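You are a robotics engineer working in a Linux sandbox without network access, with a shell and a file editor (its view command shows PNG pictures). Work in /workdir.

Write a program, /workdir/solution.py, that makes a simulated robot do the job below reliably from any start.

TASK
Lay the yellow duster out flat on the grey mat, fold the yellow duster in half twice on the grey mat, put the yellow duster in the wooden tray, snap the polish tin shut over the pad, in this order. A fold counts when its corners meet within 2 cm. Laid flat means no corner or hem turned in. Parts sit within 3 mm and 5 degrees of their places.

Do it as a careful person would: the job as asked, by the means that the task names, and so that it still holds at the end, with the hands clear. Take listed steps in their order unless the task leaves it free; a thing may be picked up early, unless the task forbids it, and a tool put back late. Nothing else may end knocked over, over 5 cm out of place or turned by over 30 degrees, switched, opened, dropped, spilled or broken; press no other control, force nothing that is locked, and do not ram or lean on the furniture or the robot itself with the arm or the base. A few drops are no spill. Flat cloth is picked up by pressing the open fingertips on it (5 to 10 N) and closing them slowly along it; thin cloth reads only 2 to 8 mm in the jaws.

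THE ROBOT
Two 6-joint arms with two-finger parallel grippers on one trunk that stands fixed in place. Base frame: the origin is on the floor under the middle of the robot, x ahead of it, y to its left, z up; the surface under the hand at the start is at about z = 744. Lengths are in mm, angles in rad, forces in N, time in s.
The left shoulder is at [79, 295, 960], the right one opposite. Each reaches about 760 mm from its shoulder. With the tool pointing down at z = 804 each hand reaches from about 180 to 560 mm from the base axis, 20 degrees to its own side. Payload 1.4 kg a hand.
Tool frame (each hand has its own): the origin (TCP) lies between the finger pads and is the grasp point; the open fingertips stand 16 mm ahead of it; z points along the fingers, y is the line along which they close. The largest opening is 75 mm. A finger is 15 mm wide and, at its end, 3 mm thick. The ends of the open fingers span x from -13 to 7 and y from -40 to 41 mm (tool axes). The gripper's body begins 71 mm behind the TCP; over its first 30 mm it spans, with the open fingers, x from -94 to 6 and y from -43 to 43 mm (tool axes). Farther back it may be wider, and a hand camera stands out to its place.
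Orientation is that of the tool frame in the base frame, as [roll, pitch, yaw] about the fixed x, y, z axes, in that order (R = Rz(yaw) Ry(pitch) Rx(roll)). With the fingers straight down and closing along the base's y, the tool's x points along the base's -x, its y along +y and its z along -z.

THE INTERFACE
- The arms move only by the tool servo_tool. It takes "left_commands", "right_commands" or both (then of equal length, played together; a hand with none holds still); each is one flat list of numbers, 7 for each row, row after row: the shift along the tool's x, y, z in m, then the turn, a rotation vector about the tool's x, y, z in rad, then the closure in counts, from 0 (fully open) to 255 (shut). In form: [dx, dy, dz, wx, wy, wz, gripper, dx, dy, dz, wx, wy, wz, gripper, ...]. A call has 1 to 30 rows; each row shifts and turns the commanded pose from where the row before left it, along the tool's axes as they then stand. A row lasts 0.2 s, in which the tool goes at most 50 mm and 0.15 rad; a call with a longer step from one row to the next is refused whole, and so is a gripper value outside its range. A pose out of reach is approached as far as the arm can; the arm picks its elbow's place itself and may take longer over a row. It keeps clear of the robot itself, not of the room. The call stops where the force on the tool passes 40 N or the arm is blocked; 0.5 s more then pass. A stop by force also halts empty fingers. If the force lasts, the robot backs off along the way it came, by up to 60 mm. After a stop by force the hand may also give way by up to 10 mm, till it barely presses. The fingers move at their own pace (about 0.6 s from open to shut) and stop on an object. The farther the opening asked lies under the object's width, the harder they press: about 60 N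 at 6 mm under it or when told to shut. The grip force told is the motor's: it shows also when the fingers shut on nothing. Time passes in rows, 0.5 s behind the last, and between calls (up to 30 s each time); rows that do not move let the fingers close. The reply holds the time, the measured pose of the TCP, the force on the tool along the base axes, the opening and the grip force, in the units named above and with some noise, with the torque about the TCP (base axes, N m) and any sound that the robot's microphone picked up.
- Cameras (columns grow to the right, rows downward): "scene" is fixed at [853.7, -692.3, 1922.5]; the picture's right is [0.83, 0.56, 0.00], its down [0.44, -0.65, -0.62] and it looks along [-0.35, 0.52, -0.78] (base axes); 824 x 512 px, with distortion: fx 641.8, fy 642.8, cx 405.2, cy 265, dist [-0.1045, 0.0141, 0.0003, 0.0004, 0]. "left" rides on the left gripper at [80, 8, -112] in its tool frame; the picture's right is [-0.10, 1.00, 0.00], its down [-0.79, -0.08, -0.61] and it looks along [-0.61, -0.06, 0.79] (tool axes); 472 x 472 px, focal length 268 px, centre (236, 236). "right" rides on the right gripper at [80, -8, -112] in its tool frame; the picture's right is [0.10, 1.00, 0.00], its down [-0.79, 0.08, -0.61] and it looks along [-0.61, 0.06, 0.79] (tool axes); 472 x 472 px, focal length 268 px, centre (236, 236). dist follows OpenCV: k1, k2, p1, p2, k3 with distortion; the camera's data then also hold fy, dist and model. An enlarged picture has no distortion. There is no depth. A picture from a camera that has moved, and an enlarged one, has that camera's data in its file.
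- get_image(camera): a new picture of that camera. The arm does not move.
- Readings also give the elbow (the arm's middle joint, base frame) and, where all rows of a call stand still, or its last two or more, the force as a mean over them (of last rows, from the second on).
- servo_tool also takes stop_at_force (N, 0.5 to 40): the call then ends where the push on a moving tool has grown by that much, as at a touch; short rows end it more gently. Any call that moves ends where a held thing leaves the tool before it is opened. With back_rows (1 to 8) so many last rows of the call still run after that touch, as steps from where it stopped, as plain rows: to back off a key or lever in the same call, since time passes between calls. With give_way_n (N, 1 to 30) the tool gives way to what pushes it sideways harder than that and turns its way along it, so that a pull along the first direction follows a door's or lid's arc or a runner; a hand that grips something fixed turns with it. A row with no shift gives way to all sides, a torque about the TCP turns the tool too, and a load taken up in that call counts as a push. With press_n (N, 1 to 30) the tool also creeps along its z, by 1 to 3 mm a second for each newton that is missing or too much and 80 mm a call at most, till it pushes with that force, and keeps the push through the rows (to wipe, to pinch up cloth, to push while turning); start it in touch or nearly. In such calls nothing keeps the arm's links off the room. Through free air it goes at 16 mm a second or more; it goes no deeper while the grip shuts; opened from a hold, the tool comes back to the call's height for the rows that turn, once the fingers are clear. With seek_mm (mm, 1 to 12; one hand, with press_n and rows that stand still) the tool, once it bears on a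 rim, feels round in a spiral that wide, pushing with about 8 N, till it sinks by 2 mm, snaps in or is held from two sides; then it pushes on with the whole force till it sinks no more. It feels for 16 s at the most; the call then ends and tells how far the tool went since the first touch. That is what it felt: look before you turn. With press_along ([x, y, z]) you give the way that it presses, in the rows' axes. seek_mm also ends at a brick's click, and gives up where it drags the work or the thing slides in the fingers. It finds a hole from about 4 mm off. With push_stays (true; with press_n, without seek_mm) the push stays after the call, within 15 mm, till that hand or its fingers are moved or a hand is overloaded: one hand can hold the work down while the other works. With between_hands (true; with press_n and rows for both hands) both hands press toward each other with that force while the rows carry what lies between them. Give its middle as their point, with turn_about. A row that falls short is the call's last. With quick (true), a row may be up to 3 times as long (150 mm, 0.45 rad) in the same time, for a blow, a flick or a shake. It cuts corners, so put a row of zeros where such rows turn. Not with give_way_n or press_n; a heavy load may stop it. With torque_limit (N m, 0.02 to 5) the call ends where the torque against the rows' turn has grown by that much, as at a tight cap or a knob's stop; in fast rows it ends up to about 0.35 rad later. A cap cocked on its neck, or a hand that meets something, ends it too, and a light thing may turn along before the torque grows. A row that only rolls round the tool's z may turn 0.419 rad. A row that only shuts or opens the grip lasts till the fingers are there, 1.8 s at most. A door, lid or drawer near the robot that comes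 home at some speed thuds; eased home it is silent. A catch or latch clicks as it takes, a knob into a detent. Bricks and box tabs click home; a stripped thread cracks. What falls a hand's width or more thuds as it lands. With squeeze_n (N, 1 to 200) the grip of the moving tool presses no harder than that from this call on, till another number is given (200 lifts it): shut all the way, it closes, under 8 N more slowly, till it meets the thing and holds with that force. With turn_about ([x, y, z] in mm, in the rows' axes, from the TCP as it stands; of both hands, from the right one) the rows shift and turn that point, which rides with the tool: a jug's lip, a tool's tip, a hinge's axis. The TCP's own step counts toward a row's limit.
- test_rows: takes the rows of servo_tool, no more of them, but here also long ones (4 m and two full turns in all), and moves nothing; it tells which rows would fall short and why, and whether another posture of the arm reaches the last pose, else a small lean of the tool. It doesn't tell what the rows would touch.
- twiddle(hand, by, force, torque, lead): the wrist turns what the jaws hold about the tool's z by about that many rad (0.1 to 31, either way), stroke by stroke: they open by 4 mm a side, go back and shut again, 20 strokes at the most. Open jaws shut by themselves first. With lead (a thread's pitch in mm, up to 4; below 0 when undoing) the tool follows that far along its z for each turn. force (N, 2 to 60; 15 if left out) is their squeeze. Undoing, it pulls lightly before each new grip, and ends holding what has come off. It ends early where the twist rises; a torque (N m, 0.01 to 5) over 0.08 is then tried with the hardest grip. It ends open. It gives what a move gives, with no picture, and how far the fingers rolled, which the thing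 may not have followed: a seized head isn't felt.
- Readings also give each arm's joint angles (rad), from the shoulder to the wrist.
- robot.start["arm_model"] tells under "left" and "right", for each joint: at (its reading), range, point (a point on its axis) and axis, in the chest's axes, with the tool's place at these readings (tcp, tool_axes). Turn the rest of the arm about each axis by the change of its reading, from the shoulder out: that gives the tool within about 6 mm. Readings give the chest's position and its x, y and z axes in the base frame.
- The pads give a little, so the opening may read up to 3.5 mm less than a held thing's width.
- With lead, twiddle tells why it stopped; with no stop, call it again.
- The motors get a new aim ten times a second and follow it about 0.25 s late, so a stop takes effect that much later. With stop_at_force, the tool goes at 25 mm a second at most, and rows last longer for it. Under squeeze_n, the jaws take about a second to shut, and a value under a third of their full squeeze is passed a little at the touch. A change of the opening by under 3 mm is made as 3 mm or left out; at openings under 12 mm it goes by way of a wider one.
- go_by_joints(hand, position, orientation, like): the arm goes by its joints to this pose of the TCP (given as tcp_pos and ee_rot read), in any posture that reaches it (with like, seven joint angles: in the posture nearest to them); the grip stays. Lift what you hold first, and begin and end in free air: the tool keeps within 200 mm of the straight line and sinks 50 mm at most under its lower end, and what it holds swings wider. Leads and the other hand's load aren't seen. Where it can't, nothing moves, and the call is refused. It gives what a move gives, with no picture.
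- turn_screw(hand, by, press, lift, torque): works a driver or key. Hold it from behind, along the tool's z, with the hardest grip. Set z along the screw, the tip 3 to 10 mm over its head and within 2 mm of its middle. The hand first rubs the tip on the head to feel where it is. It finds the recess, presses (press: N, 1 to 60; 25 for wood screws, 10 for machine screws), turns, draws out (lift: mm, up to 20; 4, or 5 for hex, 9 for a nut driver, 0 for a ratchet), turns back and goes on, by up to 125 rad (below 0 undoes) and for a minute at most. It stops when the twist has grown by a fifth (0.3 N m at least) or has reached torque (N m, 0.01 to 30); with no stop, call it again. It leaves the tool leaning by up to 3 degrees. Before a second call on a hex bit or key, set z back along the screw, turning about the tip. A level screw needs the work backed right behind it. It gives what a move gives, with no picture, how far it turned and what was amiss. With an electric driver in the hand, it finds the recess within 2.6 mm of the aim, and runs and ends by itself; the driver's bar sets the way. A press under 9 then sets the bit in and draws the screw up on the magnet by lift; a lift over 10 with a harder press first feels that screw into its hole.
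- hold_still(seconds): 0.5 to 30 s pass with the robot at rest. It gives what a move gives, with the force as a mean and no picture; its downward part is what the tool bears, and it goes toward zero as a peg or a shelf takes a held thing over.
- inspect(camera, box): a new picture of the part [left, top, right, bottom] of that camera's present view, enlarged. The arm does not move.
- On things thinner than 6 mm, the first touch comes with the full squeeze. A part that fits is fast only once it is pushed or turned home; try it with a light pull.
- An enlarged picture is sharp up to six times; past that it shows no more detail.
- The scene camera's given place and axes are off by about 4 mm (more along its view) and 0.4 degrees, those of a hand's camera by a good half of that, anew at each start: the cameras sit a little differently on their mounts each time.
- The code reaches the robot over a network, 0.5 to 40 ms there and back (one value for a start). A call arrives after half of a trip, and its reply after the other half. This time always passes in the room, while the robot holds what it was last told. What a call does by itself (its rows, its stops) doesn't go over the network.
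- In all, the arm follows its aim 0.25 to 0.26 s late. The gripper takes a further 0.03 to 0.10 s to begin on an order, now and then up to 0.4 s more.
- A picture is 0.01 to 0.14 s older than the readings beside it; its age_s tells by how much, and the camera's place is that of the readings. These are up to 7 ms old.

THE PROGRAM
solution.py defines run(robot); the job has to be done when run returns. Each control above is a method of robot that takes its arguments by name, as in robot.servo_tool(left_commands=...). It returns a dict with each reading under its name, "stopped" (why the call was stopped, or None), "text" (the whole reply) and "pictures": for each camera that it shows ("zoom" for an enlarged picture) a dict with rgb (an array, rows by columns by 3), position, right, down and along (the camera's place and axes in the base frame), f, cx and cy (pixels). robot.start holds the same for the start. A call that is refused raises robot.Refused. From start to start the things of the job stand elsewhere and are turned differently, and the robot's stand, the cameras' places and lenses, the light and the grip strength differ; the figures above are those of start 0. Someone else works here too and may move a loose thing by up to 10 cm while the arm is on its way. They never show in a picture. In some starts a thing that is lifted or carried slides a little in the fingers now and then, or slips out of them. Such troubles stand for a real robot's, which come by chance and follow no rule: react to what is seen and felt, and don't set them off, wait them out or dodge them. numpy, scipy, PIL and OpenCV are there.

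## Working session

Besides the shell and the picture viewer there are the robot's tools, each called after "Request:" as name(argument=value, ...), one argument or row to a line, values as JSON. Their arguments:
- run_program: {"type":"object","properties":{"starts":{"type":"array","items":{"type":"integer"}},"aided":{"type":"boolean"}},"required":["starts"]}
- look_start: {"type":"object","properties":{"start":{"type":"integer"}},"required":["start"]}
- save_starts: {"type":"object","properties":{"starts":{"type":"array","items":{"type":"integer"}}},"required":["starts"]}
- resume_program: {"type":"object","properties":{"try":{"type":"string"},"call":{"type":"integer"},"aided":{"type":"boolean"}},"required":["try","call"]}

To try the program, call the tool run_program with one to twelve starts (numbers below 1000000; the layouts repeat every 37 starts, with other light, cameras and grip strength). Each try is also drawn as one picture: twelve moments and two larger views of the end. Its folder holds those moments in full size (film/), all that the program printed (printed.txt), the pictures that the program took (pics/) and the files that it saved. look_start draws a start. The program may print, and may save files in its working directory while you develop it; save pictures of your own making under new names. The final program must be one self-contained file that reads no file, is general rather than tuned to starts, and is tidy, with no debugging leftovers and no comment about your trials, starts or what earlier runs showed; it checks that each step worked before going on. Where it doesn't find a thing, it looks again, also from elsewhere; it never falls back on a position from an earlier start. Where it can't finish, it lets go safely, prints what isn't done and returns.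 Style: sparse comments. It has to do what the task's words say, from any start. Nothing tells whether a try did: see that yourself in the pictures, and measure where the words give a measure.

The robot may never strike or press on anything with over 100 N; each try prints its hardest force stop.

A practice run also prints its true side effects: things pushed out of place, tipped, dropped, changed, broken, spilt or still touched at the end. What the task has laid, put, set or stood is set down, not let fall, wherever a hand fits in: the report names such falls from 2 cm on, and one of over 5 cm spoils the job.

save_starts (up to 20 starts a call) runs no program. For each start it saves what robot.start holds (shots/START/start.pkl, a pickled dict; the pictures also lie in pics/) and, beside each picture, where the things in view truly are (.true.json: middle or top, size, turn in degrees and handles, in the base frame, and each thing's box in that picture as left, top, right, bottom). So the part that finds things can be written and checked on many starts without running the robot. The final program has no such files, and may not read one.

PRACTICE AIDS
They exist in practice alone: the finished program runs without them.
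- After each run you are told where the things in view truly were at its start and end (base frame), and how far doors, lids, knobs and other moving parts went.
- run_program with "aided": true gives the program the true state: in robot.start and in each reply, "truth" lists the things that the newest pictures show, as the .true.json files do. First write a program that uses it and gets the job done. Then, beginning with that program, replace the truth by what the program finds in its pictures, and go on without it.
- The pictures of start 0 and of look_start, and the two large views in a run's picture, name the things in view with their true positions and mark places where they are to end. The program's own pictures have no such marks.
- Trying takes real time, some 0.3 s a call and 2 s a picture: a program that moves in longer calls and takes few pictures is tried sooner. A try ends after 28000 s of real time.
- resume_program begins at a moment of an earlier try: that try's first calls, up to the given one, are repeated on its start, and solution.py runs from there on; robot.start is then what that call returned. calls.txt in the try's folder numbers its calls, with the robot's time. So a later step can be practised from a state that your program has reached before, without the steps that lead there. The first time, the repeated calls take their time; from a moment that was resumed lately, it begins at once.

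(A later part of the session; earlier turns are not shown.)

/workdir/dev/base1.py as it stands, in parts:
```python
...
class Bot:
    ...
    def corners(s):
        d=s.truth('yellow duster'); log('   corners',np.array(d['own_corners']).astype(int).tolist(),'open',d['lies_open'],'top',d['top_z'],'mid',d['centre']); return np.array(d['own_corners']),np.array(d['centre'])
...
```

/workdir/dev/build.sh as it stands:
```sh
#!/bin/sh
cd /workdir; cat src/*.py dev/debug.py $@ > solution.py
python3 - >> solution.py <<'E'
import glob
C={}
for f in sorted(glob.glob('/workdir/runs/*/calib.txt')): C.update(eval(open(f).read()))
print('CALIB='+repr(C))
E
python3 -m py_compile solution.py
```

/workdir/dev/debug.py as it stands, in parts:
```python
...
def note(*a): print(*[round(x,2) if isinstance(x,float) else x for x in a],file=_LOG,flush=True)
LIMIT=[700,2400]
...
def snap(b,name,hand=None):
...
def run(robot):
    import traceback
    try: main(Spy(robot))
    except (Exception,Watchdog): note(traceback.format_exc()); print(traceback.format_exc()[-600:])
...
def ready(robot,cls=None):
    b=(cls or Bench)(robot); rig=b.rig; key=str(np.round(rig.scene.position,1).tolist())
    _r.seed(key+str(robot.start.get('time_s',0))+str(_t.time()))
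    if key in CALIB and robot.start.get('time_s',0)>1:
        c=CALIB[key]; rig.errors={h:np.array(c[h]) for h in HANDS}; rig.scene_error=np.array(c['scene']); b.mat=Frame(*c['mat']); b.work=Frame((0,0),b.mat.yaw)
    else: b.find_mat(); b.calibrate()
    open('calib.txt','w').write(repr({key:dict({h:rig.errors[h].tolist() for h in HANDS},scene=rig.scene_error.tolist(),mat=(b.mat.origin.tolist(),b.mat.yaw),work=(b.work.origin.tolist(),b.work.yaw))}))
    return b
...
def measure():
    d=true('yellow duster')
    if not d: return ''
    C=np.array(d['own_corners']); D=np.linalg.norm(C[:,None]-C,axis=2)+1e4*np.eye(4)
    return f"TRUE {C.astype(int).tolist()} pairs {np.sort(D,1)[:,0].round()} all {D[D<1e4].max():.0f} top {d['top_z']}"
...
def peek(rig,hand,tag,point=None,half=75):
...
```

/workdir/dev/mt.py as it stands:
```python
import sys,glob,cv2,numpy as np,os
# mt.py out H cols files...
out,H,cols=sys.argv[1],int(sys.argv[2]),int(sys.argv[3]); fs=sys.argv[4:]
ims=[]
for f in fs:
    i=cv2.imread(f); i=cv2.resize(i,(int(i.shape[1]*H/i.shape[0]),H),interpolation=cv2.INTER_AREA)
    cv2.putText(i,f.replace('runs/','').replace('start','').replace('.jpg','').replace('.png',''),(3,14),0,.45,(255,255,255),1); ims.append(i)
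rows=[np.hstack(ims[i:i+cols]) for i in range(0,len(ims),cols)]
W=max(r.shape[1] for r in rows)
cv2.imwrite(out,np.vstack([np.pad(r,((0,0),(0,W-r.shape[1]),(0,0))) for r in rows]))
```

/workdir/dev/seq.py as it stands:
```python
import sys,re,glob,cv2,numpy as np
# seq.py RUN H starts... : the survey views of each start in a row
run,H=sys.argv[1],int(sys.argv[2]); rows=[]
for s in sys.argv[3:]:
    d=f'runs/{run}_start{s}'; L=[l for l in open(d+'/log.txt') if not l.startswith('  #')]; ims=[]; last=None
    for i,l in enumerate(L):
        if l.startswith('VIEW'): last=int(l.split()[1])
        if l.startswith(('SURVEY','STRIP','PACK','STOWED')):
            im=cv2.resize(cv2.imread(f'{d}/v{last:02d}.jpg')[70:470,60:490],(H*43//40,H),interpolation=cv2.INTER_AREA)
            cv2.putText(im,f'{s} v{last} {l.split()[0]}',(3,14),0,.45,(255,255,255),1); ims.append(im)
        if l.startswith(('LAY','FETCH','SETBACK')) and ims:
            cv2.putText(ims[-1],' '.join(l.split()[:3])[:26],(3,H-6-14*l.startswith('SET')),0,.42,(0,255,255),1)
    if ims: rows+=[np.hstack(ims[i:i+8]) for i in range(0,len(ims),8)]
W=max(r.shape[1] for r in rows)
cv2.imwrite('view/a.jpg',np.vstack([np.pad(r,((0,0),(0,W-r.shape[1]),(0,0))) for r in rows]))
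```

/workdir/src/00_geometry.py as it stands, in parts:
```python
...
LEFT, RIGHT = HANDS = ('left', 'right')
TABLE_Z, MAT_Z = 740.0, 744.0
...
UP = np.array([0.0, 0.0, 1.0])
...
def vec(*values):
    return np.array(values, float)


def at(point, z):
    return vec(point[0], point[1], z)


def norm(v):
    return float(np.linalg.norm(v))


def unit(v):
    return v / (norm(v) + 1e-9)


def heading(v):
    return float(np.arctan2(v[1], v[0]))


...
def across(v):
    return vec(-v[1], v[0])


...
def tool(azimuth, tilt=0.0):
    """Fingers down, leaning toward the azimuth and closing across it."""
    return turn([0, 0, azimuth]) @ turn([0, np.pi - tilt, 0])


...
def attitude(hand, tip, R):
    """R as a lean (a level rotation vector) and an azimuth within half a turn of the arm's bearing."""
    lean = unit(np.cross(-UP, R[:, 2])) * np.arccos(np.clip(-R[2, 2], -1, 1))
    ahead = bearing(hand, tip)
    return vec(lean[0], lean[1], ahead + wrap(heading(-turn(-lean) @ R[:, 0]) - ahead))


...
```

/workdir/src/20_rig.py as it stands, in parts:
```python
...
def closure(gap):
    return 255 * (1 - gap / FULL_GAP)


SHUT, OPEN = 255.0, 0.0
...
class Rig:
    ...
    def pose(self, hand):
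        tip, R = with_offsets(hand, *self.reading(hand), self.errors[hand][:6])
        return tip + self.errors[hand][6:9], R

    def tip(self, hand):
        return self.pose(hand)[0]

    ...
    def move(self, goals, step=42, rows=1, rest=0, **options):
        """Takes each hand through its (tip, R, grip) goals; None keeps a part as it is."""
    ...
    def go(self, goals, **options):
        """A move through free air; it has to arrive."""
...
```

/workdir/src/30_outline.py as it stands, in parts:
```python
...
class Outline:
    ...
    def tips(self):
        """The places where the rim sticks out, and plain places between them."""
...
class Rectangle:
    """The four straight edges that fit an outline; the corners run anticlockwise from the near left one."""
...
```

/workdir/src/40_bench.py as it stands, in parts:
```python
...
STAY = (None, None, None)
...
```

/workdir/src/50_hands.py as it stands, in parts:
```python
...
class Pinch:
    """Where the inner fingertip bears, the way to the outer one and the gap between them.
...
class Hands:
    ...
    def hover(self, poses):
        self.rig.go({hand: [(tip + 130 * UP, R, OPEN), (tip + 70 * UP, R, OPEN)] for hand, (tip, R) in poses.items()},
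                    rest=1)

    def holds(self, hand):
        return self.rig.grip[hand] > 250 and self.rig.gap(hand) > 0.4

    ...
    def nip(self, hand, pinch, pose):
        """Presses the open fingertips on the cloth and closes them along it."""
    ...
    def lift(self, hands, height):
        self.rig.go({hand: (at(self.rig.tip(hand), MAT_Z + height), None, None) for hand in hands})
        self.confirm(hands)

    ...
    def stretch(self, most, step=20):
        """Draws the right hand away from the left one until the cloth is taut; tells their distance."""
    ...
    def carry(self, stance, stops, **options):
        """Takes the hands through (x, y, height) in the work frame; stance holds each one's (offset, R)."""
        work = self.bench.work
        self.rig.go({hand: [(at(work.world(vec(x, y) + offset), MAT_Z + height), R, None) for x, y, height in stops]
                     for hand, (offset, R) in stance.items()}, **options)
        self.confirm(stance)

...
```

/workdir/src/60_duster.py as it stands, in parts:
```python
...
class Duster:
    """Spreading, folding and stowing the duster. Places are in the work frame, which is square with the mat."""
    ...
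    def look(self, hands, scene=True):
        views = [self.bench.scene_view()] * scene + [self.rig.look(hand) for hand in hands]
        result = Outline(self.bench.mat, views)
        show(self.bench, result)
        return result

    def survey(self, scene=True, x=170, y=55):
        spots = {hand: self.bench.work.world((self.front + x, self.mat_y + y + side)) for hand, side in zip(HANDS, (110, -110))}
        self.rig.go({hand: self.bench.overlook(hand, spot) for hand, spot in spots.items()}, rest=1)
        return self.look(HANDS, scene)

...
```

View /workdir/start0/pics/000_scene.png

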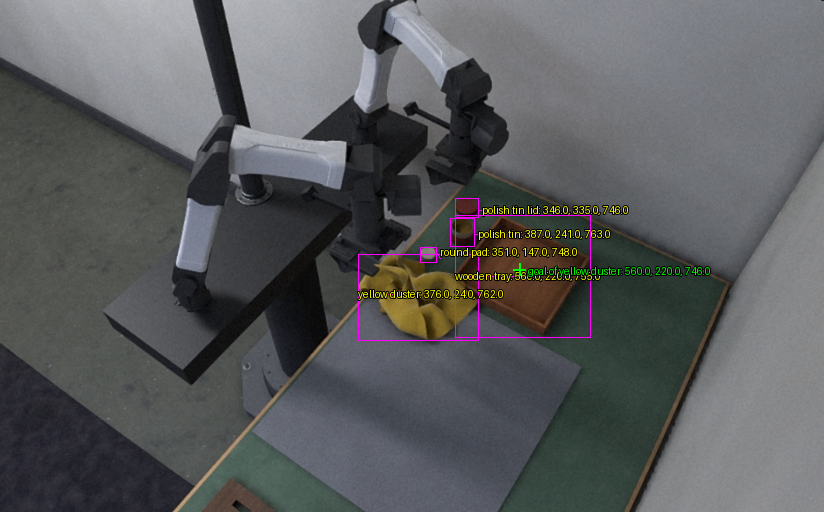

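```bash
cd /workdir; python3 dev/seq.py 018 210 0 1 2 3 5 8 9; cp view/a.jpg view/b.jpg; ls runs/; ls shots | head -50; grep -c . runs/024*/log.txt; cat runs/024*/log.txt | cut -c1-220 | head -60
```

```text
002_start1
004_start2
005_start11
005_start2
005_start22
006_start11
006_start2
006_start22
006_start3
007_start11
007_start2
007_start22
007_start3
008_start11
008_start2
008_start3
009_start0
009_start11
009_start2
009_start22
009_start3
009_start5
010_start0
010_start11
010_start2
010_start22
010_start3
010_start5
011_start0
011_start11
011_start2
011_start22
011_start3
011_start5
012_start0
012_start1
012_start16
012_start2
012_start33
012_start9
013_start2
014_start0
014_start1
014_start11
014_start16
014_start2
014_start22
014_start3
014_start31
014_start33
014_start4
014_start8
014_start9
015_start11
015_start16
015_start18
015_start2
015_start3
016_start2
017_start2
018_start0
018_start1
018_start11
018_start16
018_start2
018_start22
018_start3
018_start31
018_start33
018_start4
018_start8
018_start9
019_start0
020_start0
021_start0
022_start0
023_start0
024_start0
0
1
10
11
12
13
14
15
16
17
18
19
2
20
21
22
23
24
25
26
27
28
29
3
30
31
32
33
34
35
36
4
5
6
7
8
9
94
  #2 servo_tool t=78.2 w=2 8  l[384, 26, 834] F[0, -1, 2] g75.0 r[379, -260, 832] F[0, 0, 1] g74.6
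VIEW 1 #4 t=78 A=0.44 corners [[592, 66, 754], [372, 66, 746], [370, -285, 745], [591, -261, 748]] open 0.67 top 766.0
corner left [376.  64.] 3.67 93.59
VIEW 2 #6 t=78 A=0.41 corners [[592, 66, 754], [372, 66, 746], [370, -285, 745], [591, -261, 748]] open 0.67 top 766.0
corner right [ 380.3 -286. ] 2.57 90.46
  #7 servo_tool t=79.9 w=6 2  l[374, 31, 792] F[-2, 1, 0] g34.0
  #8 servo_tool t=80.7 w=6 1  l[376, 30, 767] F[0, 0, 1] g34.0
  #9 servo_tool t=82.2 w=9 5 {'press_n': 8} l[374, 30, 763] F[2, 0, 12] g34.0
  #10 servo_tool t=84.2 w=14 7 {'press_n': 8} l[373, 19, 764] F[0, 4, 7] g2.5
NIP left => 2.5 at [382.3  39.1] err [-1.1 -1.2  2.3] att [ 0.  -2.9  0.7]
PEEK 3 left hem 42 8 [380.4  28.  746.6] 2.5 [0.1 3.6 6.6] TRUE [[591, 66, 754], [370, 44, 745], [367, -281, 745], [590, -261, 747]] pairs [222. 222. 224. 224.] all 413 top 766.0
  #12 servo_tool t=85.2 w=17 2  r[376, -258, 793] F[0, 0, 0] g34.1
  #13 servo_tool t=85.9 w=19 1  r[377, -258, 765] F[-1, 0, 1] g34.1
  #14 servo_tool t=87.5 w=22 5 {'press_n': 8} r[377, -258, 760] F[0, 0, 10] g34.1
  #15 servo_tool t=88.4 w=25 2 {'press_n': 8} r[377, -259, 760] F[0, 1, 8] g34.1
  #16 servo_tool t=89.4 w=27 2 {'press_n': 8} r[377, -258, 760] F[1, 0, 13] g34.1
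  #17 servo_tool t=91.3 w=32 7 {'press_n': 8} r[376, -248, 760] F[-1, -3, 8] g0.8
NIP right => 0.8 at [ 386.  -260.9] err [-0.1  0.2 -1.7] att [ 0.  -2.9  0.7]
PEEK 4 right hem 42 8 [ 385.3 -251.   742.5] 0.8 [-1.1 -2.9  8. ] TRUE [[591, 66, 754], [370, 44, 745], [366, -279, 745], [590, -261, 747]] pairs [222. 222. 225. 225.] all 412 top 766.0
  #19 servo_tool t=92.3 w=34 2  l[375, 16, 814] F[-1, 0, 0] g2.5 r[376, -245, 815] F[0, 0, -1] g0.8
  #20 servo_tool t=94.7 w=40 9  l[477, 9, 1148] F[-1, 1, -1] g2.5 r[480, -266, 1143] F[-3, 0, -2] g0.8
  #21 servo_tool t=95.5 w=42 1  r[481, -277, 1142] F[-2, 1, -2] g0.8
  #22 servo_tool t=96.3 w=43 1  r[481, -287, 1141] F[2, 1, 1] g0.8
  #23 servo_tool t=97.0 w=44 1  r[482, -297, 1142] F[-1, 1, 0] g0.8
  #24 servo_tool t=97.8 w=45 1  r[481, -308, 1143] F[-2, 0, -2] g0.8
  #25 servo_tool t=98.5 w=47 1  r[481, -317, 1143] F[0, 1, 2] g0.8
  #26 servo_tool t=99.5 w=48 1  r[479, -327, 1140] F[2, 0, 1] g0.8
  #27 servo_tool t=100.2 w=49 1  r[481, -337, 1143] F[-2, 0, -1] g0.8
  #28 servo_tool t=101.0 w=51 1  r[481, -346, 1144] F[-2, 1, -2] g0.8
  #29 servo_tool t=101.7 w=51 1  r[481, -357, 1143] F[-2, 0, -2] g0.8
  #30 servo_tool t=102.5 w=53 1  r[480, -366, 1142] F[-2, 1, -2] g0.8
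  #31 servo_tool t=103.2 w=54 1  r[481, -377, 1141] F[-1, 1, -2] g0.8
  #32 servo_tool t=104.0 w=55 1  r[480, -386, 1139] F[3, 0, 2] g0.8
  #33 servo_tool t=104.8 w=56 1  r[480, -397, 1143] F[-2, 1, -1] g0.8
stretch 406.68 0.45
SNAP 5 taut corners [[508, 56, 836], [491, 0, 1108], [424, 31, 836], [552, -52, 759]] open 0.14 top 1145.0 [ 500.9    5.7 1127.5] [ 499.9 -401.  1129.3]
  #35 servo_tool t=106.2 w=59 4  l[478, 70, 1168] F[-1, 0, -1] g2.5 r[482, -330, 1162] F[-2, 0, -1] g0.8
  #36 servo_tool t=108.4 w=64 8 {'quick': True} l[492, 67, 916] F[-2, 1, 0] g2.5 r[486, -333, 912] F[0, 0, 0] g0.8
  #37 servo_tool t=110.4 w=68 7  l[342, 58, 764] F[3, -1, 5] g2.5 r[336, -332, 766] F[0, 1, 0] g0.8
  #38 servo_tool t=111.8 w=70 4 {'press_n': 5} l[342, 58, 764] F[2, 0, 4] g2.5 r[336, -332, 762] F[1, 0, 0] g0.8
PEEK 6 left landed [347.2  66.9 748. ] 2.5 [2.2 0.2 4.3] TRUE [[646, 182, 752], [339, 84, 745], [647, 89, 744], [771, 60, 745]] pairs [ 93. 308.  93. 127.] all 433 top 787.0
PEEK 7 right landed [ 344.3 -334.8  744.3] 0.8 [0.8 0.2 0.5] TRUE [[646, 182, 752], [339, 84, 745], [647, 89, 744], [771, 60, 745]] pairs [ 93. 308.  93. 127.] all 433 top 787.0
  #41 servo_tool t=113.8 w=75 7 {'press_n': 5} l[342, 74, 764] F[0, -3, 4] g38.3 r[336, -332, 761] F[1, 7, 8] g36.9
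PEEK 8 left opened [346.2  81.3 747.2] 38.3 [ 0.5 -2.6  3.7] TRUE [[642, 181, 747], [339, 86, 742], [645, 89, 744], [771, 61, 745]] pairs [ 92. 306.  92. 129.] all 433 top 789.0
PEEK 9 right opened [ 344.5 -334.   743.5] 36.9 [1.  7.1 7.7] TRUE [[642, 181, 747], [339, 86, 742], [645, 89, 744], [771, 61, 745]] pairs [ 92. 306.  92. 129.] all 433 top 789.0
  #44 servo_tool t=115.4 w=78 2  l[364, 79, 787] F[-2, 2, 1] g75.0 r[363, -348, 784] F[-2, -1, 0] g74.6
PEEK 10 left left [368.5  86.1 770.4] 75.0 [-1.8  1.6  0.8] TRUE [[642, 181, 747], [336, 88, 741], [645, 89, 744], [771, 61, 745]] pairs [ 92. 309.  92. 129.] all 436 top 787.0
PEEK 11 right left [ 371.6 -350.8  765.9] 74.6 [-1.5 -0.6 -0.3] TRUE [[642, 181, 747], [336, 88, 741], [645, 89, 744], [771, 61, 745]] pairs [ 92. 309.  92. 129.] all 436 top 787.0
  #47 servo_tool t=117.8 w=80 9  l[318, 33, 1091] F[-1, 2, -1] g75.0 r[337, -242, 1080] F[-1, 0, -1] g74.6
VIEW 12 #50 t=118 A=0.51 corners [[642, 181, 747], [336, 88, 741], [645, 89, 744], [771, 61, 745]] open 0.52 top 787.0
SURVEY [282.9 298.  211.2 436. ] 107.86 TRUE [[642, 181, 747], [336, 88, 741], [645, 89, 744], [771, 61, 745]] pairs [ 92. 309.  92. 129.] all 436 top 787.0
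  #51 servo_tool t=121.2 w=83 11  l[336, 109, 832] F[0, 0, 0] g75.0 r[474, -74, 838] F[0, 0, 1] g74.6
VIEW 13 #53 t=121 A=0.27 corners [[642, 181, 747], [336, 88, 741], [645, 89, 744], [771, 61, 745]] open 0.52 top 787.0
corner left [337.3  76.1] 9.27 51.3
VIEW 14 #55 t=121 A=0.30 corners [[642, 181, 747], [336, 88, 741], [645, 89, 744], [771, 61, 745]] open 0.52 top 787.0
corner right [496.7  18.1] 8.37 71.27
  #56 servo_tool t=123.3 w=87 5  l[358, 65, 792] F[-1, 0, 0] g34.1
  #57 servo_tool t=124.1 w=88 1  l[357, 64, 768] F[1, 0, 0] g34.1
  #58 servo_tool t=125.7 w=90 5 {'press_n': 8} l[357, 64, 765] F[-1, 3, 8] g34.0
  #59 servo_tool t=126.6 w=92 2 {'press_n': 8} l[357, 64, 766] F[2, 2, 11] g34.1Traceback (most recent call last):
  File "/workdir/dev/seq.py", line 5, in <module>
    d=f'runs/{run}_start{s}'; L=[l for l in open(d+'/log.txt') if not l.startswith('  #')]; ims=[]; last=None
                                            ~~~~^^^^^^^^^^^^^^
FileNotFoundError: [Errno 2] No such file or directory: 'runs/018_start5/log.txt'
```

View /workdir/view/b.jpg

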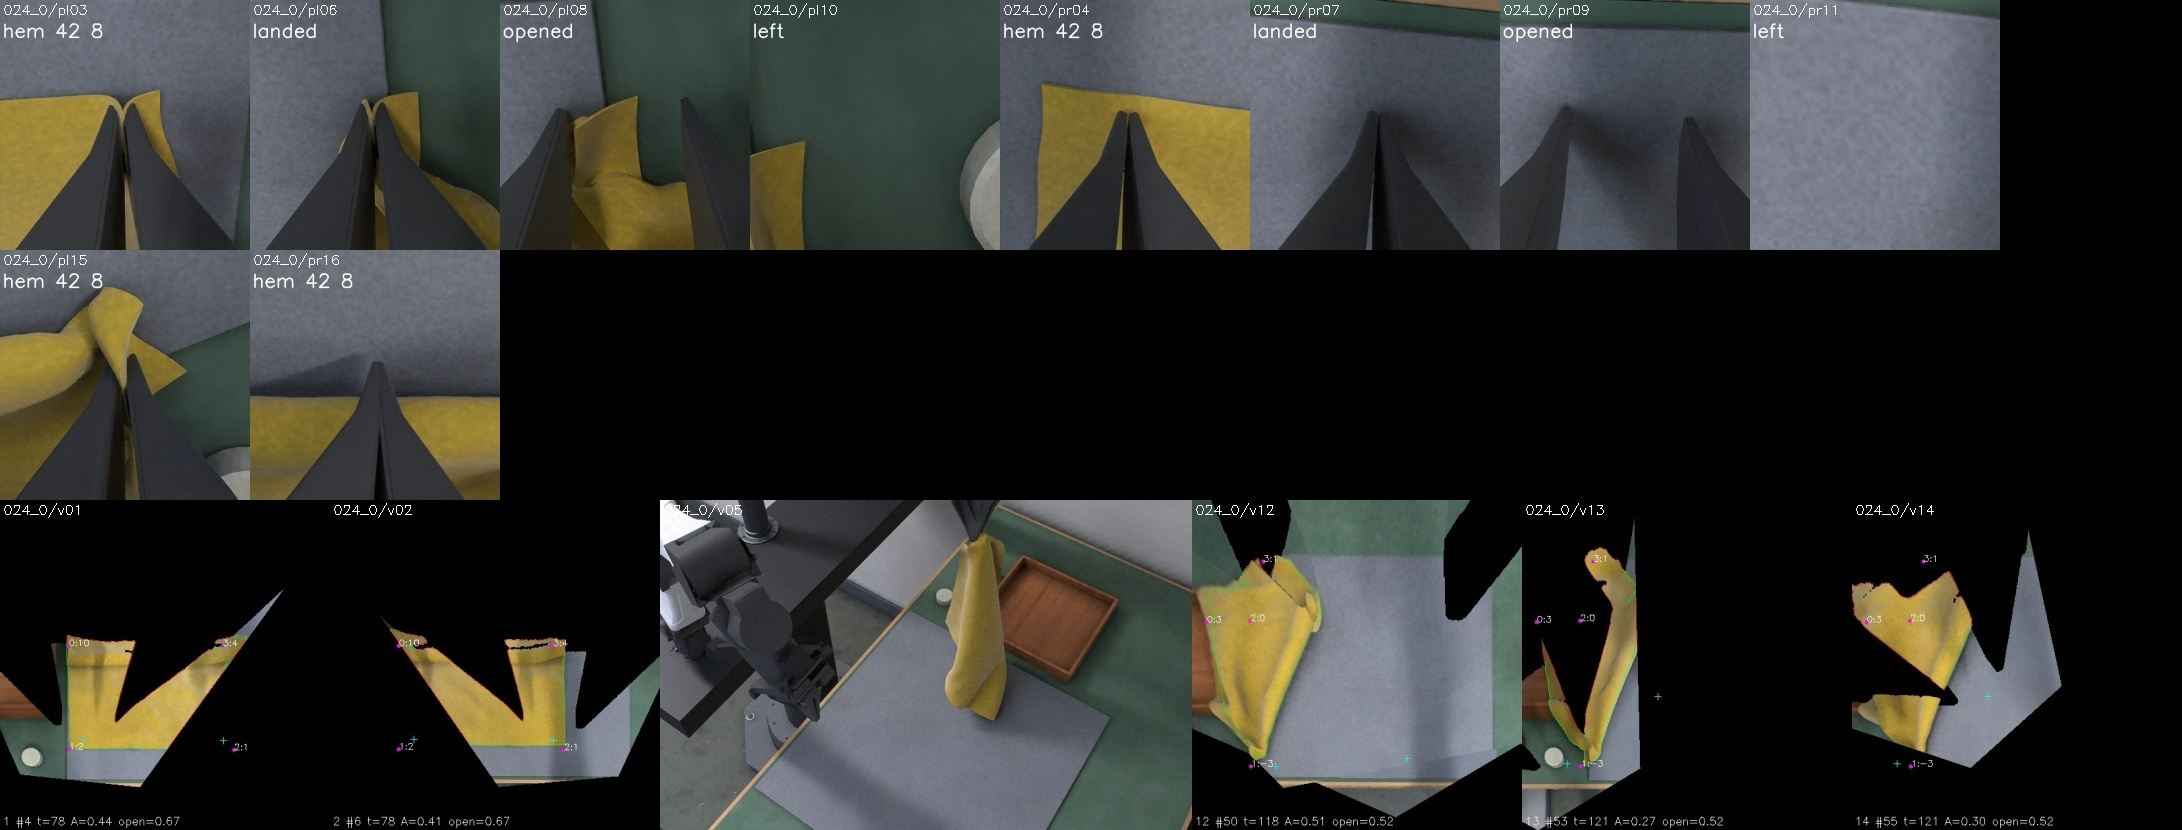

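```bash
cd /workdir; python3 dev/seq.py 018 200 0 1 2 3 4 8 9 11 22 31 33; cp view/a.jpg view/b.jpg
```

```text
(no output)
```

View /workdir/view/b.jpg

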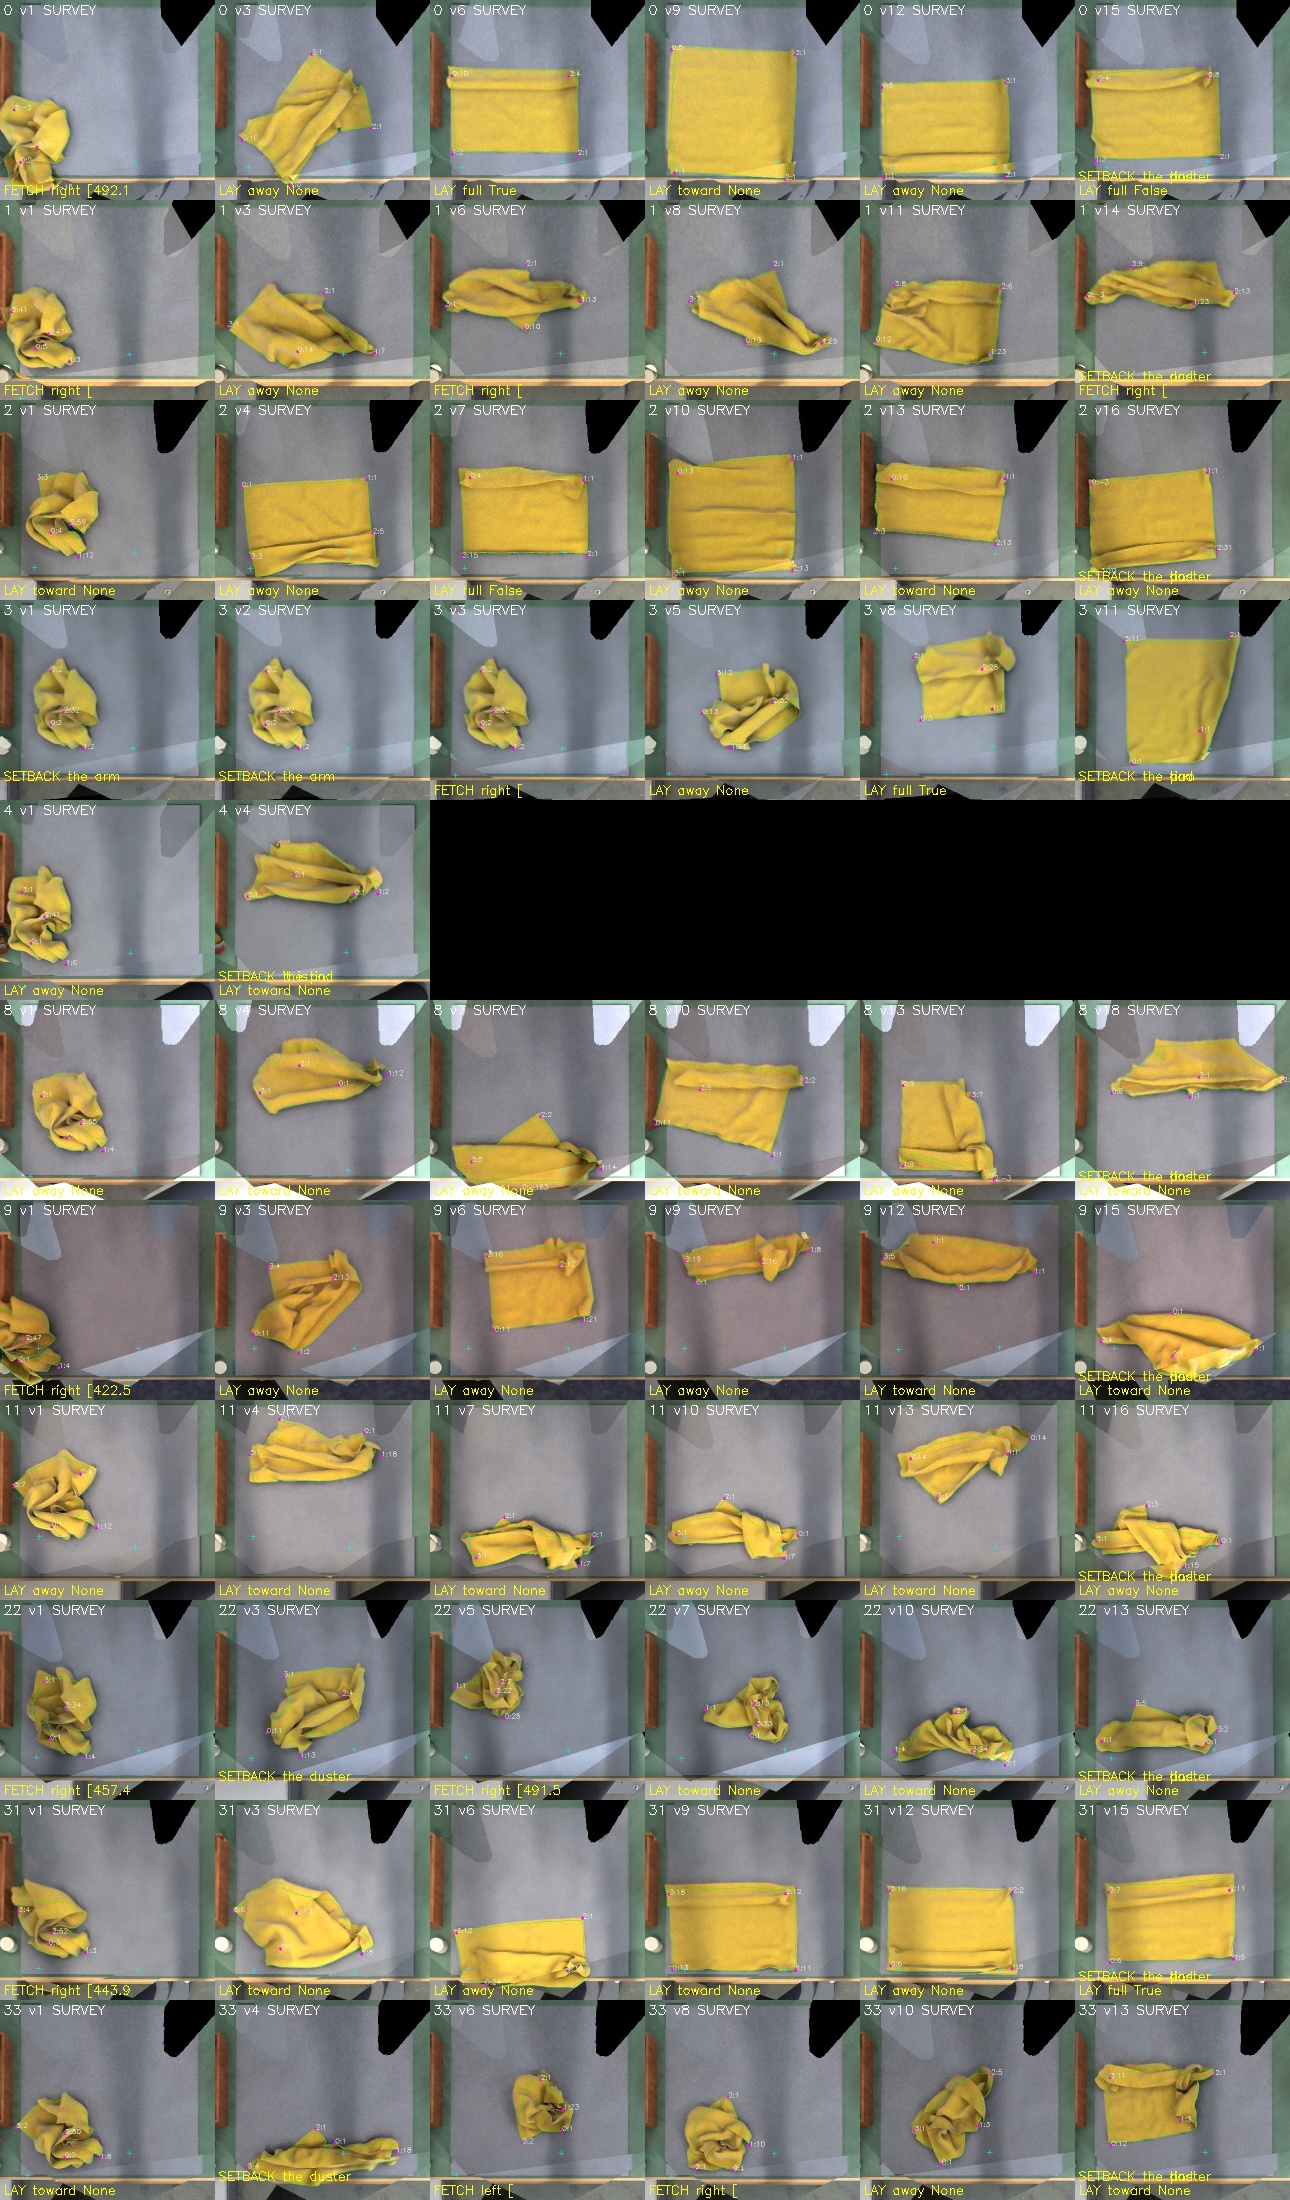

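```bash
cd /workdir; sed -i 's/self.rig.gap(hand) > 0.4/self.rig.gap(hand) > 1.0/' src/50_hands.py
cat > dev/x13.py <<'E'
S={LEFT:1,RIGHT:-1}
def corner(d,h,guess):
    o=d.look([h],False); t=min(o.tips(),key=lambda t:norm(t.point-guess)); note('corner',h,t.point,float(t.blunt),float(t.angle*57.3)); return t.point
def take(d,C,mode,inner,outer,side):
    rig,hands=d.rig,d.hands
    def make(h,more=0):
        along=unit(C[RIGHT]-C[LEFT])*S[h]; back=across(unit(C[RIGHT]-C[LEFT])); yaw=heading(back)
        if mode=='hem': return Pinch(C[h]+side*back+(inner+more)*along,-along,inner+more-outer),tool(yaw,0.05)
        if mode=='x': return Pinch(C[h]+side*along+(inner+more)*back,-back,inner+more-outer),tool(yaw-S[h]*np.pi/2,0)
    hands.hover({h:(at(make(h)[0].centre,MAT_Z),make(h)[1]) for h in HANDS})
    P={}
    for h in HANDS:
        for k in range(3):
            C[h]=corner(d,h,C[h]); p,R=P[h]=make(h,6*k)
            ok=hands.nip(h,p,(at(p.centre,MAT_Z)+at(R[:,0],0)*3,R))
            if ok: break
            rig.move({h:[(rig.tip(h)+10*UP,None,None),(at(p.centre,MAT_Z+70),R,OPEN)]},rest=1)
        peek(rig,h,f'{mode} {inner} {outer} try{k}')
    return P
def drag(d,P):
    rig=d.rig; out={h:at(rig.pose(h)[1][:,1],0)*d.hands.outer[h] for h in HANDS}
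    rig.move({h:STAY for h in HANDS},rows=4,press_n=5)
    for h in HANDS: peek(rig,h,'landed')
    rig.move({h:(rig.tip(h)+(P[h][0].gap/2+6)*out[h],None,closure(P[h][0].gap+4)) for h in HANDS},rows=7,press_n=5)
    leave(d)
def drop(d,P):
    rig=d.rig
    for h in HANDS: peek(rig,h,'landed')
    rig.move({h:(None,None,closure(40)) for h in HANDS},rest=1)
    leave(d)
def leave(d):
    rig=d.rig
    for h in HANDS: peek(rig,h,'opened')
    T={h:rig.tip(h) for h in HANDS}
    rig.move({h:[(rig.tip(h)+[0,0,25],None,None),(rig.tip(h)+[0,0,35]-25*rig.pose(h)[1][:,0],None,OPEN)] for h in HANDS})
    for h in HANDS: peek(rig,h,'left',at(T[h],MAT_Z),60)
def hang(d,P,y,x=500):
    rig,hands=d.rig,d.hands
    hands.lift(HANDS,60); span=norm(rig.tip(LEFT)-rig.tip(RIGHT))
    R={h:tool(np.round(attitude(h,*rig.pose(h))[2]/(np.pi/2))*np.pi/2) for h in HANDS}
    hands.carry({h:(vec(0,S[h]*(span-6)/2),R[h]) for h in HANDS},[(x,y,380)])
    span=hands.stretch(400,10)-3; snap(d,'taut')
    return {h:(vec(0,S[h]*span/2),R[h]) for h in HANDS}
def flat(d,C,mode,inner,outer,rel):
    rig,hands=d.rig,d.hands; y=d.mat_y+45; front=d.near+30
    P=take(d,C,mode,inner,outer,9); st=hang(d,P,y)
    hands.carry(st,[(500,y,405)],rest=2)
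    hands.carry(st,[(x,y,h) for x,h in ((590,410),(675,410),(715,395),(680,320),(590,220),(500,150))],quick=True)
    if mode=='x': stops=((front+70,50),(front+32,22),(front+44,6))
    elif rel=='drop': stops=((front+50,50),(front+10,20))
    else: stops=((front+50,40),(front+22,12),(front+10,6))
    hands.carry(st,[(x,y,h) for x,h in stops],step=40)
    {'drag':drag,'drop':drop}[rel](d,P)
def check(d,tag,**k):
    o=d.survey(False,**k); sq=Rectangle(o,d.bench.work); note(tag,sq.lengths,float(sq.dent),measure()); return o,sq
E
cat > dev/plan.py <<'E'
def main(robot):
    LIMIT[:]=[900,2400]
    b=ready(robot); d=Duster(b)
    C={LEFT:vec(382,58),RIGHT:vec(380,-284)}
    for v in (('x',50,8,'drag'),('hem',46,8,'drag'),('hem',32,-8,'drop')):
        flat(d,C,*v)
        o,sq=check(d,'SURVEY'); C={LEFT:sq.corners[0],RIGHT:sq.corners[1]}
E
cat > dev/pk.sh <<'E'
#!/bin/sh
cd /workdir; grep -E "SURVEY|STRIP|PACK|STOW|^corner|NIP|CYCLE|stretch|Error|Setback|^VIEW.*open (0\.[89]|1)|$3zzzz" runs/$1/log.txt | cut -c1-260 | sed -e 's/array//g'
python3 dev/mt.py view/p.jpg 160 ${2:-12} runs/$1/pl*.jpg runs/$1/pr*.jpg
python3 - $1 <<'F'
import sys,cv2,numpy as np,subprocess
d='runs/'+sys.argv[1]; fs=[]; last=None
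for l in open(d+'/log.txt'):
    if l.startswith('VIEW'): last=int(l.split()[1])
    if l.startswith('SNAP'): fs.append(f'{d}/v{int(l.split()[1]):02d}.jpg')
    if l.startswith(('SURVEY','STRIP','PACK','STOWED')): fs.append(f'{d}/v{last:02d}.jpg')
subprocess.run(['python3','dev/mt.py','view/q.jpg','300','6']+fs)
ims=[i for i in (cv2.imread('view/p.jpg'),cv2.imread('view/q.jpg')) if i is not None]; W=max(i.shape[1] for i in ims)
cv2.imwrite('view/a.jpg',np.vstack([np.pad(i,((0,0),(0,W-i.shape[1]),(0,0))) for i in ims]))
F
rm -f view/p.jpg view/q.jpg
E
dev/build.sh dev/x13.py dev/plan.py
```

```text
(no output)
```

Request:
resume_program(
  try="018_start0",
  call=67,
  aided=true,
)

```text
start 0: the program ran to its end; ended at 185 s after 124 calls; force stops 0; side effects: none; picture: runs/025_start0/film.png
truly, at the start (base frame, mm): yellow duster middle [376.0, 24.0, 762.0], its own corners [[350.0, 71.0, 746.0], [274.0, -15.0, 731.0], [392.0, 24.0, 775.0], [497.0, 88.0, 741.0]], 29% lying open; grey mat top [545.0, -175.0, 744.0], turned -90.0 degrees; wooden tray top [560.0, 220.0, 746.0], turned -90.0 degrees; polish tin middle [387.0, 241.0, 763.0], turned -81.0 degrees; round pad middle [351.0, 147.0, 748.0], turned 101.0 degrees; polish tin lid middle [346.0, 335.0, 746.0], turned -28.0 degrees; wooden tray middle [560.0, 220.0, 755.0], turned -90.0 degrees
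truly, at the end (base frame, mm): yellow duster middle [508.0, -125.0, 747.0], its own corners [[682.0, 45.0, 747.0], [372.0, 29.0, 746.0], [319.0, -274.0, 745.0], [673.0, -302.0, 745.0]], 91% lying open; grey mat top [545.0, -175.0, 744.0], turned -90.0 degrees; wooden tray top [560.0, 220.0, 746.0], turned -90.0 degrees; polish tin middle [387.0, 241.0, 763.0], turned -81.0 degrees; round pad middle [351.0, 147.0, 748.0], turned 101.0 degrees; polish tin lid middle [346.0, 335.0, 746.0], turned -28.0 degrees; wooden tray middle [560.0, 220.0, 755.0], turned -90.0 degrees
```

```bash
cd /workdir; dev/pk.sh 025_start0
```

```text
corner left [375.3  68.8] 2.91 93.82
NIP left => 4.6 at [404.3  63.2] err [ 0.2 -0.2  1.6] att [ -0.   -0.  -89.2]
corner right [ 379.5 -289.1] 3.72 88.17
NIP right => 1.9 at [ 408.4 -282.8] err [-0.4 -0.7 -2.4] att [ 0.   0.  90.7]
stretch 359.36 3.45
VIEW 12 #43 t=115 A=0.99 corners [[677, 41, 748], [326, 55, 745], [330, -295, 745], [671, -303, 745]] open 0.97 top 762.0
SURVEY [352.3 323.7 346.1 353.4] 14.16 TRUE [[677, 41, 748], [326, 55, 745], [330, -295, 745], [671, -303, 745]] pairs [344. 350. 341. 341.] all 497 top 762.0
VIEW 13 #46 t=118 A=0.56 corners [[677, 41, 748], [326, 55, 745], [330, -295, 745], [671, -303, 745]] open 0.97 top 762.0
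corner left [329.   51.4] 3.25 86.27
NIP left => 3.1 at [336.8  24.9] err [-0.4 -1.2  3.2] att [ 0.2 -2.9  3.9]
VIEW 15 #53 t=123 A=0.55 corners [[677, 41, 748], [327, 31, 745], [322, -291, 745], [667, -303, 745]] open 0.96 top 759.0
corner right [ 332.6 -289. ] 1.0 99.1
NIP right => 2.1 at [ 338.3 -261.9] err [ 1.  -0.4 -1. ] att [ 0.  -2.9  0.6]
stretch 283.53 3.25
VIEW 24 #85 t=152 A=0.94 corners [[684, 34, 748], [344, 45, 745], [331, -289, 745], [685, -312, 745]] open 0.94 top 773.0
SURVEY [312.9 352.8 339.3 345.8] 29.29 TRUE [[684, 34, 748], [344, 45, 745], [331, -289, 745], [685, -312, 745]] pairs [340. 334. 334. 346.] all 494 top 773.0
VIEW 25 #88 t=155 A=0.46 corners [[684, 34, 748], [344, 45, 745], [331, -289, 745], [685, -312, 745]] open 0.94 top 773.0
corner left [342.9  -2.2] 12.02 164.74
NIP left => 1.9 at [348.8 -14.2] err [-0.2 -0.8  3. ] att [-0.  -2.9 -0.6]
VIEW 27 #95 t=160 A=0.54 corners [[684, 34, 748], [338, 20, 748], [328, -297, 746], [682, -312, 745]] open 0.93 top 772.0
corner right [ 342.7 -295.1] 2.97 98.66
NIP right => 1.8 at [ 348.7 -283.1] err [ 0.5 -0.7 -1.1] att [-0.  -2.9 -0. ]
stretch 266.54 3.49
VIEW 36 #124 t=184 A=0.90 corners [[682, 45, 747], [372, 29, 746], [319, -274, 745], [673, -302, 745]] open 0.91 top 770.0
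SURVEY [272.  355.9 345.4 348.3] 26.06 TRUE [[682, 45, 747], [372, 29, 746], [319, -274, 745], [673, -302, 745]] pairs [310. 308. 308. 347.] all 483 top 770.0
```

View /workdir/view/a.jpg

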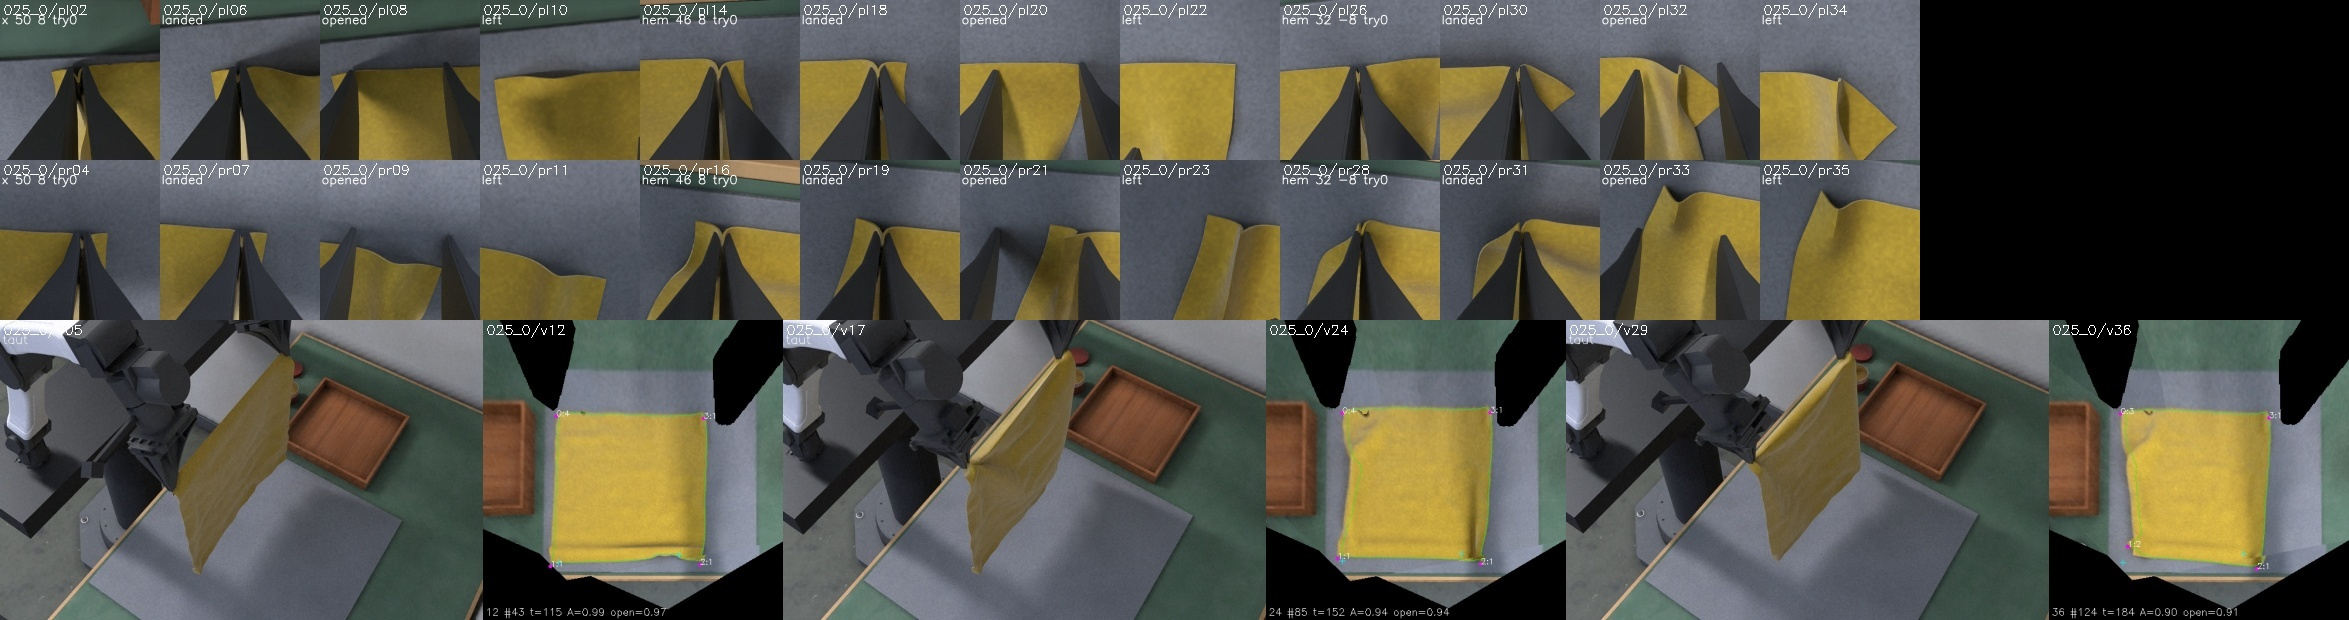

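```bash
cd /workdir; sed -n '/stretch 359/,/SURVEY/p' runs/025_start0/log.txt | cut -c1-230; python3 dev/mt.py view/b.jpg 330 4 runs/025_start0/p[lr]0[2-9].jpg runs/025_start0/p[lr]1[01].jpg
cat >> dev/x13.py <<'E'
def foldA(d,sq,inner=50,outer=8):
    rig,hands=d.rig,d.hands; y=d.mat_y+45; x0=d.near+50
    P=take(d,{LEFT:sq.corners[0],RIGHT:sq.corners[1]},'x',inner,outer,9); st=hang(d,P,y,400)
    hands.carry(st,[(x0-45,y,345)],rest=2)
    hands.carry(st,[(x,y,h) for x,h in ((x0-25,300),(x0+60,250),(x0+165,195),(x0+200,130),(x0+150,95),(x0+100,62))],step=32,rest=1)
    snap(d,'z')
    T={h:corner(d,h,vec(x0,y+S[h]*174)) for h in HANDS}
    mid=(T[LEFT]+T[RIGHT])/2; along=unit(T[LEFT]-T[RIGHT]); back=-across(along)
    R={h:tool(heading(back)-S[h]*np.pi/2) for h in HANDS}
    rig.go({h:[(at(mid+along*st[h][0][1]+back*(inner+dx),MAT_Z+z),R[h],None) for dx,z in ((15,36),(-10,20),(0,8))] for h in HANDS},step=30)
    drag(d,P)
E
cat > dev/plan.py <<'E'
def main(robot):
    LIMIT[:]=[900,2400]
    b=ready(robot); d=Duster(b)
    o,sq=check(d,'SURVEY')
    foldA(d,sq)
    check(d,'STRIP',x=110)
E
dev/build.sh dev/x13.py dev/plan.py; grep -n "" runs/025_start0/calls.txt | sed -n 105,114p
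```

```text
stretch 359.36 3.45
SNAP 5 taut corners [[508, 26, 824], [488, 26, 1110], [488, -326, 1112], [499, -311, 822]] open 0.08 top 1141.0 [ 496.8   29.8 1127.9] [ 499.1 -329.5 1125.3]
  #28 servo_tool t=102.4 w=48 3  l[477, 45, 1168] F[-1, -2, -2] g2.0 r[479, -309, 1160] F[1, 2, 0] g1.9
  #29 servo_tool t=104.7 w=52 8 {'quick': True} l[498, 39, 916] F[1, -2, 1] g1.9 r[500, -311, 912] F[2, 3, 0] g1.9
  #30 servo_tool t=106.7 w=56 7  l[370, 36, 766] F[-2, -1, 0] g1.9 r[372, -307, 772] F[-2, 1, 1] g1.9
  #31 servo_tool t=108.0 w=59 4 {'press_n': 5} l[372, 36, 762] F[0, -3, 8] g1.9 r[372, -307, 765] F[-1, 1, 1] g1.9
PEEK 6 left landed [379.2  46.7 747.1] 1.9 [ 0.3 -3.   7.9] TRUE [[676, 41, 748], [361, 49, 745], [359, -309, 745], [672, -303, 745]] pairs [315. 315. 313. 313.] all 472 top 770.0
PEEK 7 right landed [ 380.7 -310.   747.3] 1.9 [-0.7  0.9  1.1] TRUE [[676, 41, 748], [361, 49, 745], [359, -309, 745], [672, -303, 745]] pairs [315. 315. 313. 313.] all 472 top 770.0
  #34 servo_tool t=110.1 w=64 7 {'press_n': 5} l[351, 40, 763] F[3, -2, 6] g45.8 r[352, -311, 759] F[2, 1, 5] g45.6
PEEK 8 left opened [359.4  50.9 747.8] 45.8 [ 3.4 -1.7  5.9] TRUE [[677, 41, 748], [323, 57, 745], [329, -296, 745], [671, -303, 745]] pairs [344. 353. 342. 342.] all 501 top 759.0
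PEEK 9 right opened [ 360.7 -314.2  742. ] 45.6 [2.2 1.2 4.6] TRUE [[677, 41, 748], [323, 57, 745], [329, -296, 745], [671, -303, 745]] pairs [344. 353. 342. 342.] all 501 top 759.0
  #37 servo_tool t=111.6 w=67 2  l[343, 18, 796] F[-1, 2, 0] g75.0 r[345, -287, 792] F[-1, 0, -1] g74.8
PEEK 10 left left [352.3  29.  781.3] 75.0 [-1.4  1.9 -0.4] TRUE [[677, 41, 748], [326, 55, 745], [330, -295, 745], [671, -303, 745]] pairs [344. 350. 341. 341.] all 497 top 762.0
PEEK 11 right left [ 354.1 -289.7  774.6] 74.8 [-0.6  0.3 -0.9] TRUE [[677, 41, 748], [326, 55, 745], [330, -295, 745], [671, -303, 745]] pairs [344. 350. 341. 341.] all 497 top 762.0
  #40 servo_tool t=114.9 w=69 13  l[318, 32, 1088] F[0, 1, -1] g75.0 r[337, -243, 1080] F[0, 0, 0] g74.8
VIEW 12 #43 t=115 A=0.99 corners [[677, 41, 748], [326, 55, 745], [330, -295, 745], [671, -303, 745]] open 0.97 top 762.0
SURVEY [352.3 323.7 346.1 353.4] 14.16 TRUE [[677, 41, 748], [326, 55, 745], [330, -295, 745], [671, -303, 745]] pairs [344. 350. 341. 341.] all 497 top 762.0
105:105 111.7 s inspect
106:106 111.7 s inspect
107:107 114.9 s servo_tool
108:108 114.9 s inspect
109:109 115.0 s get_image
110:110 115.0 s get_image
111:111 117.6 s servo_tool
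112:112 117.6 s inspect
113:113 117.7 s get_image
114:114 118.8 s servo_tool
```

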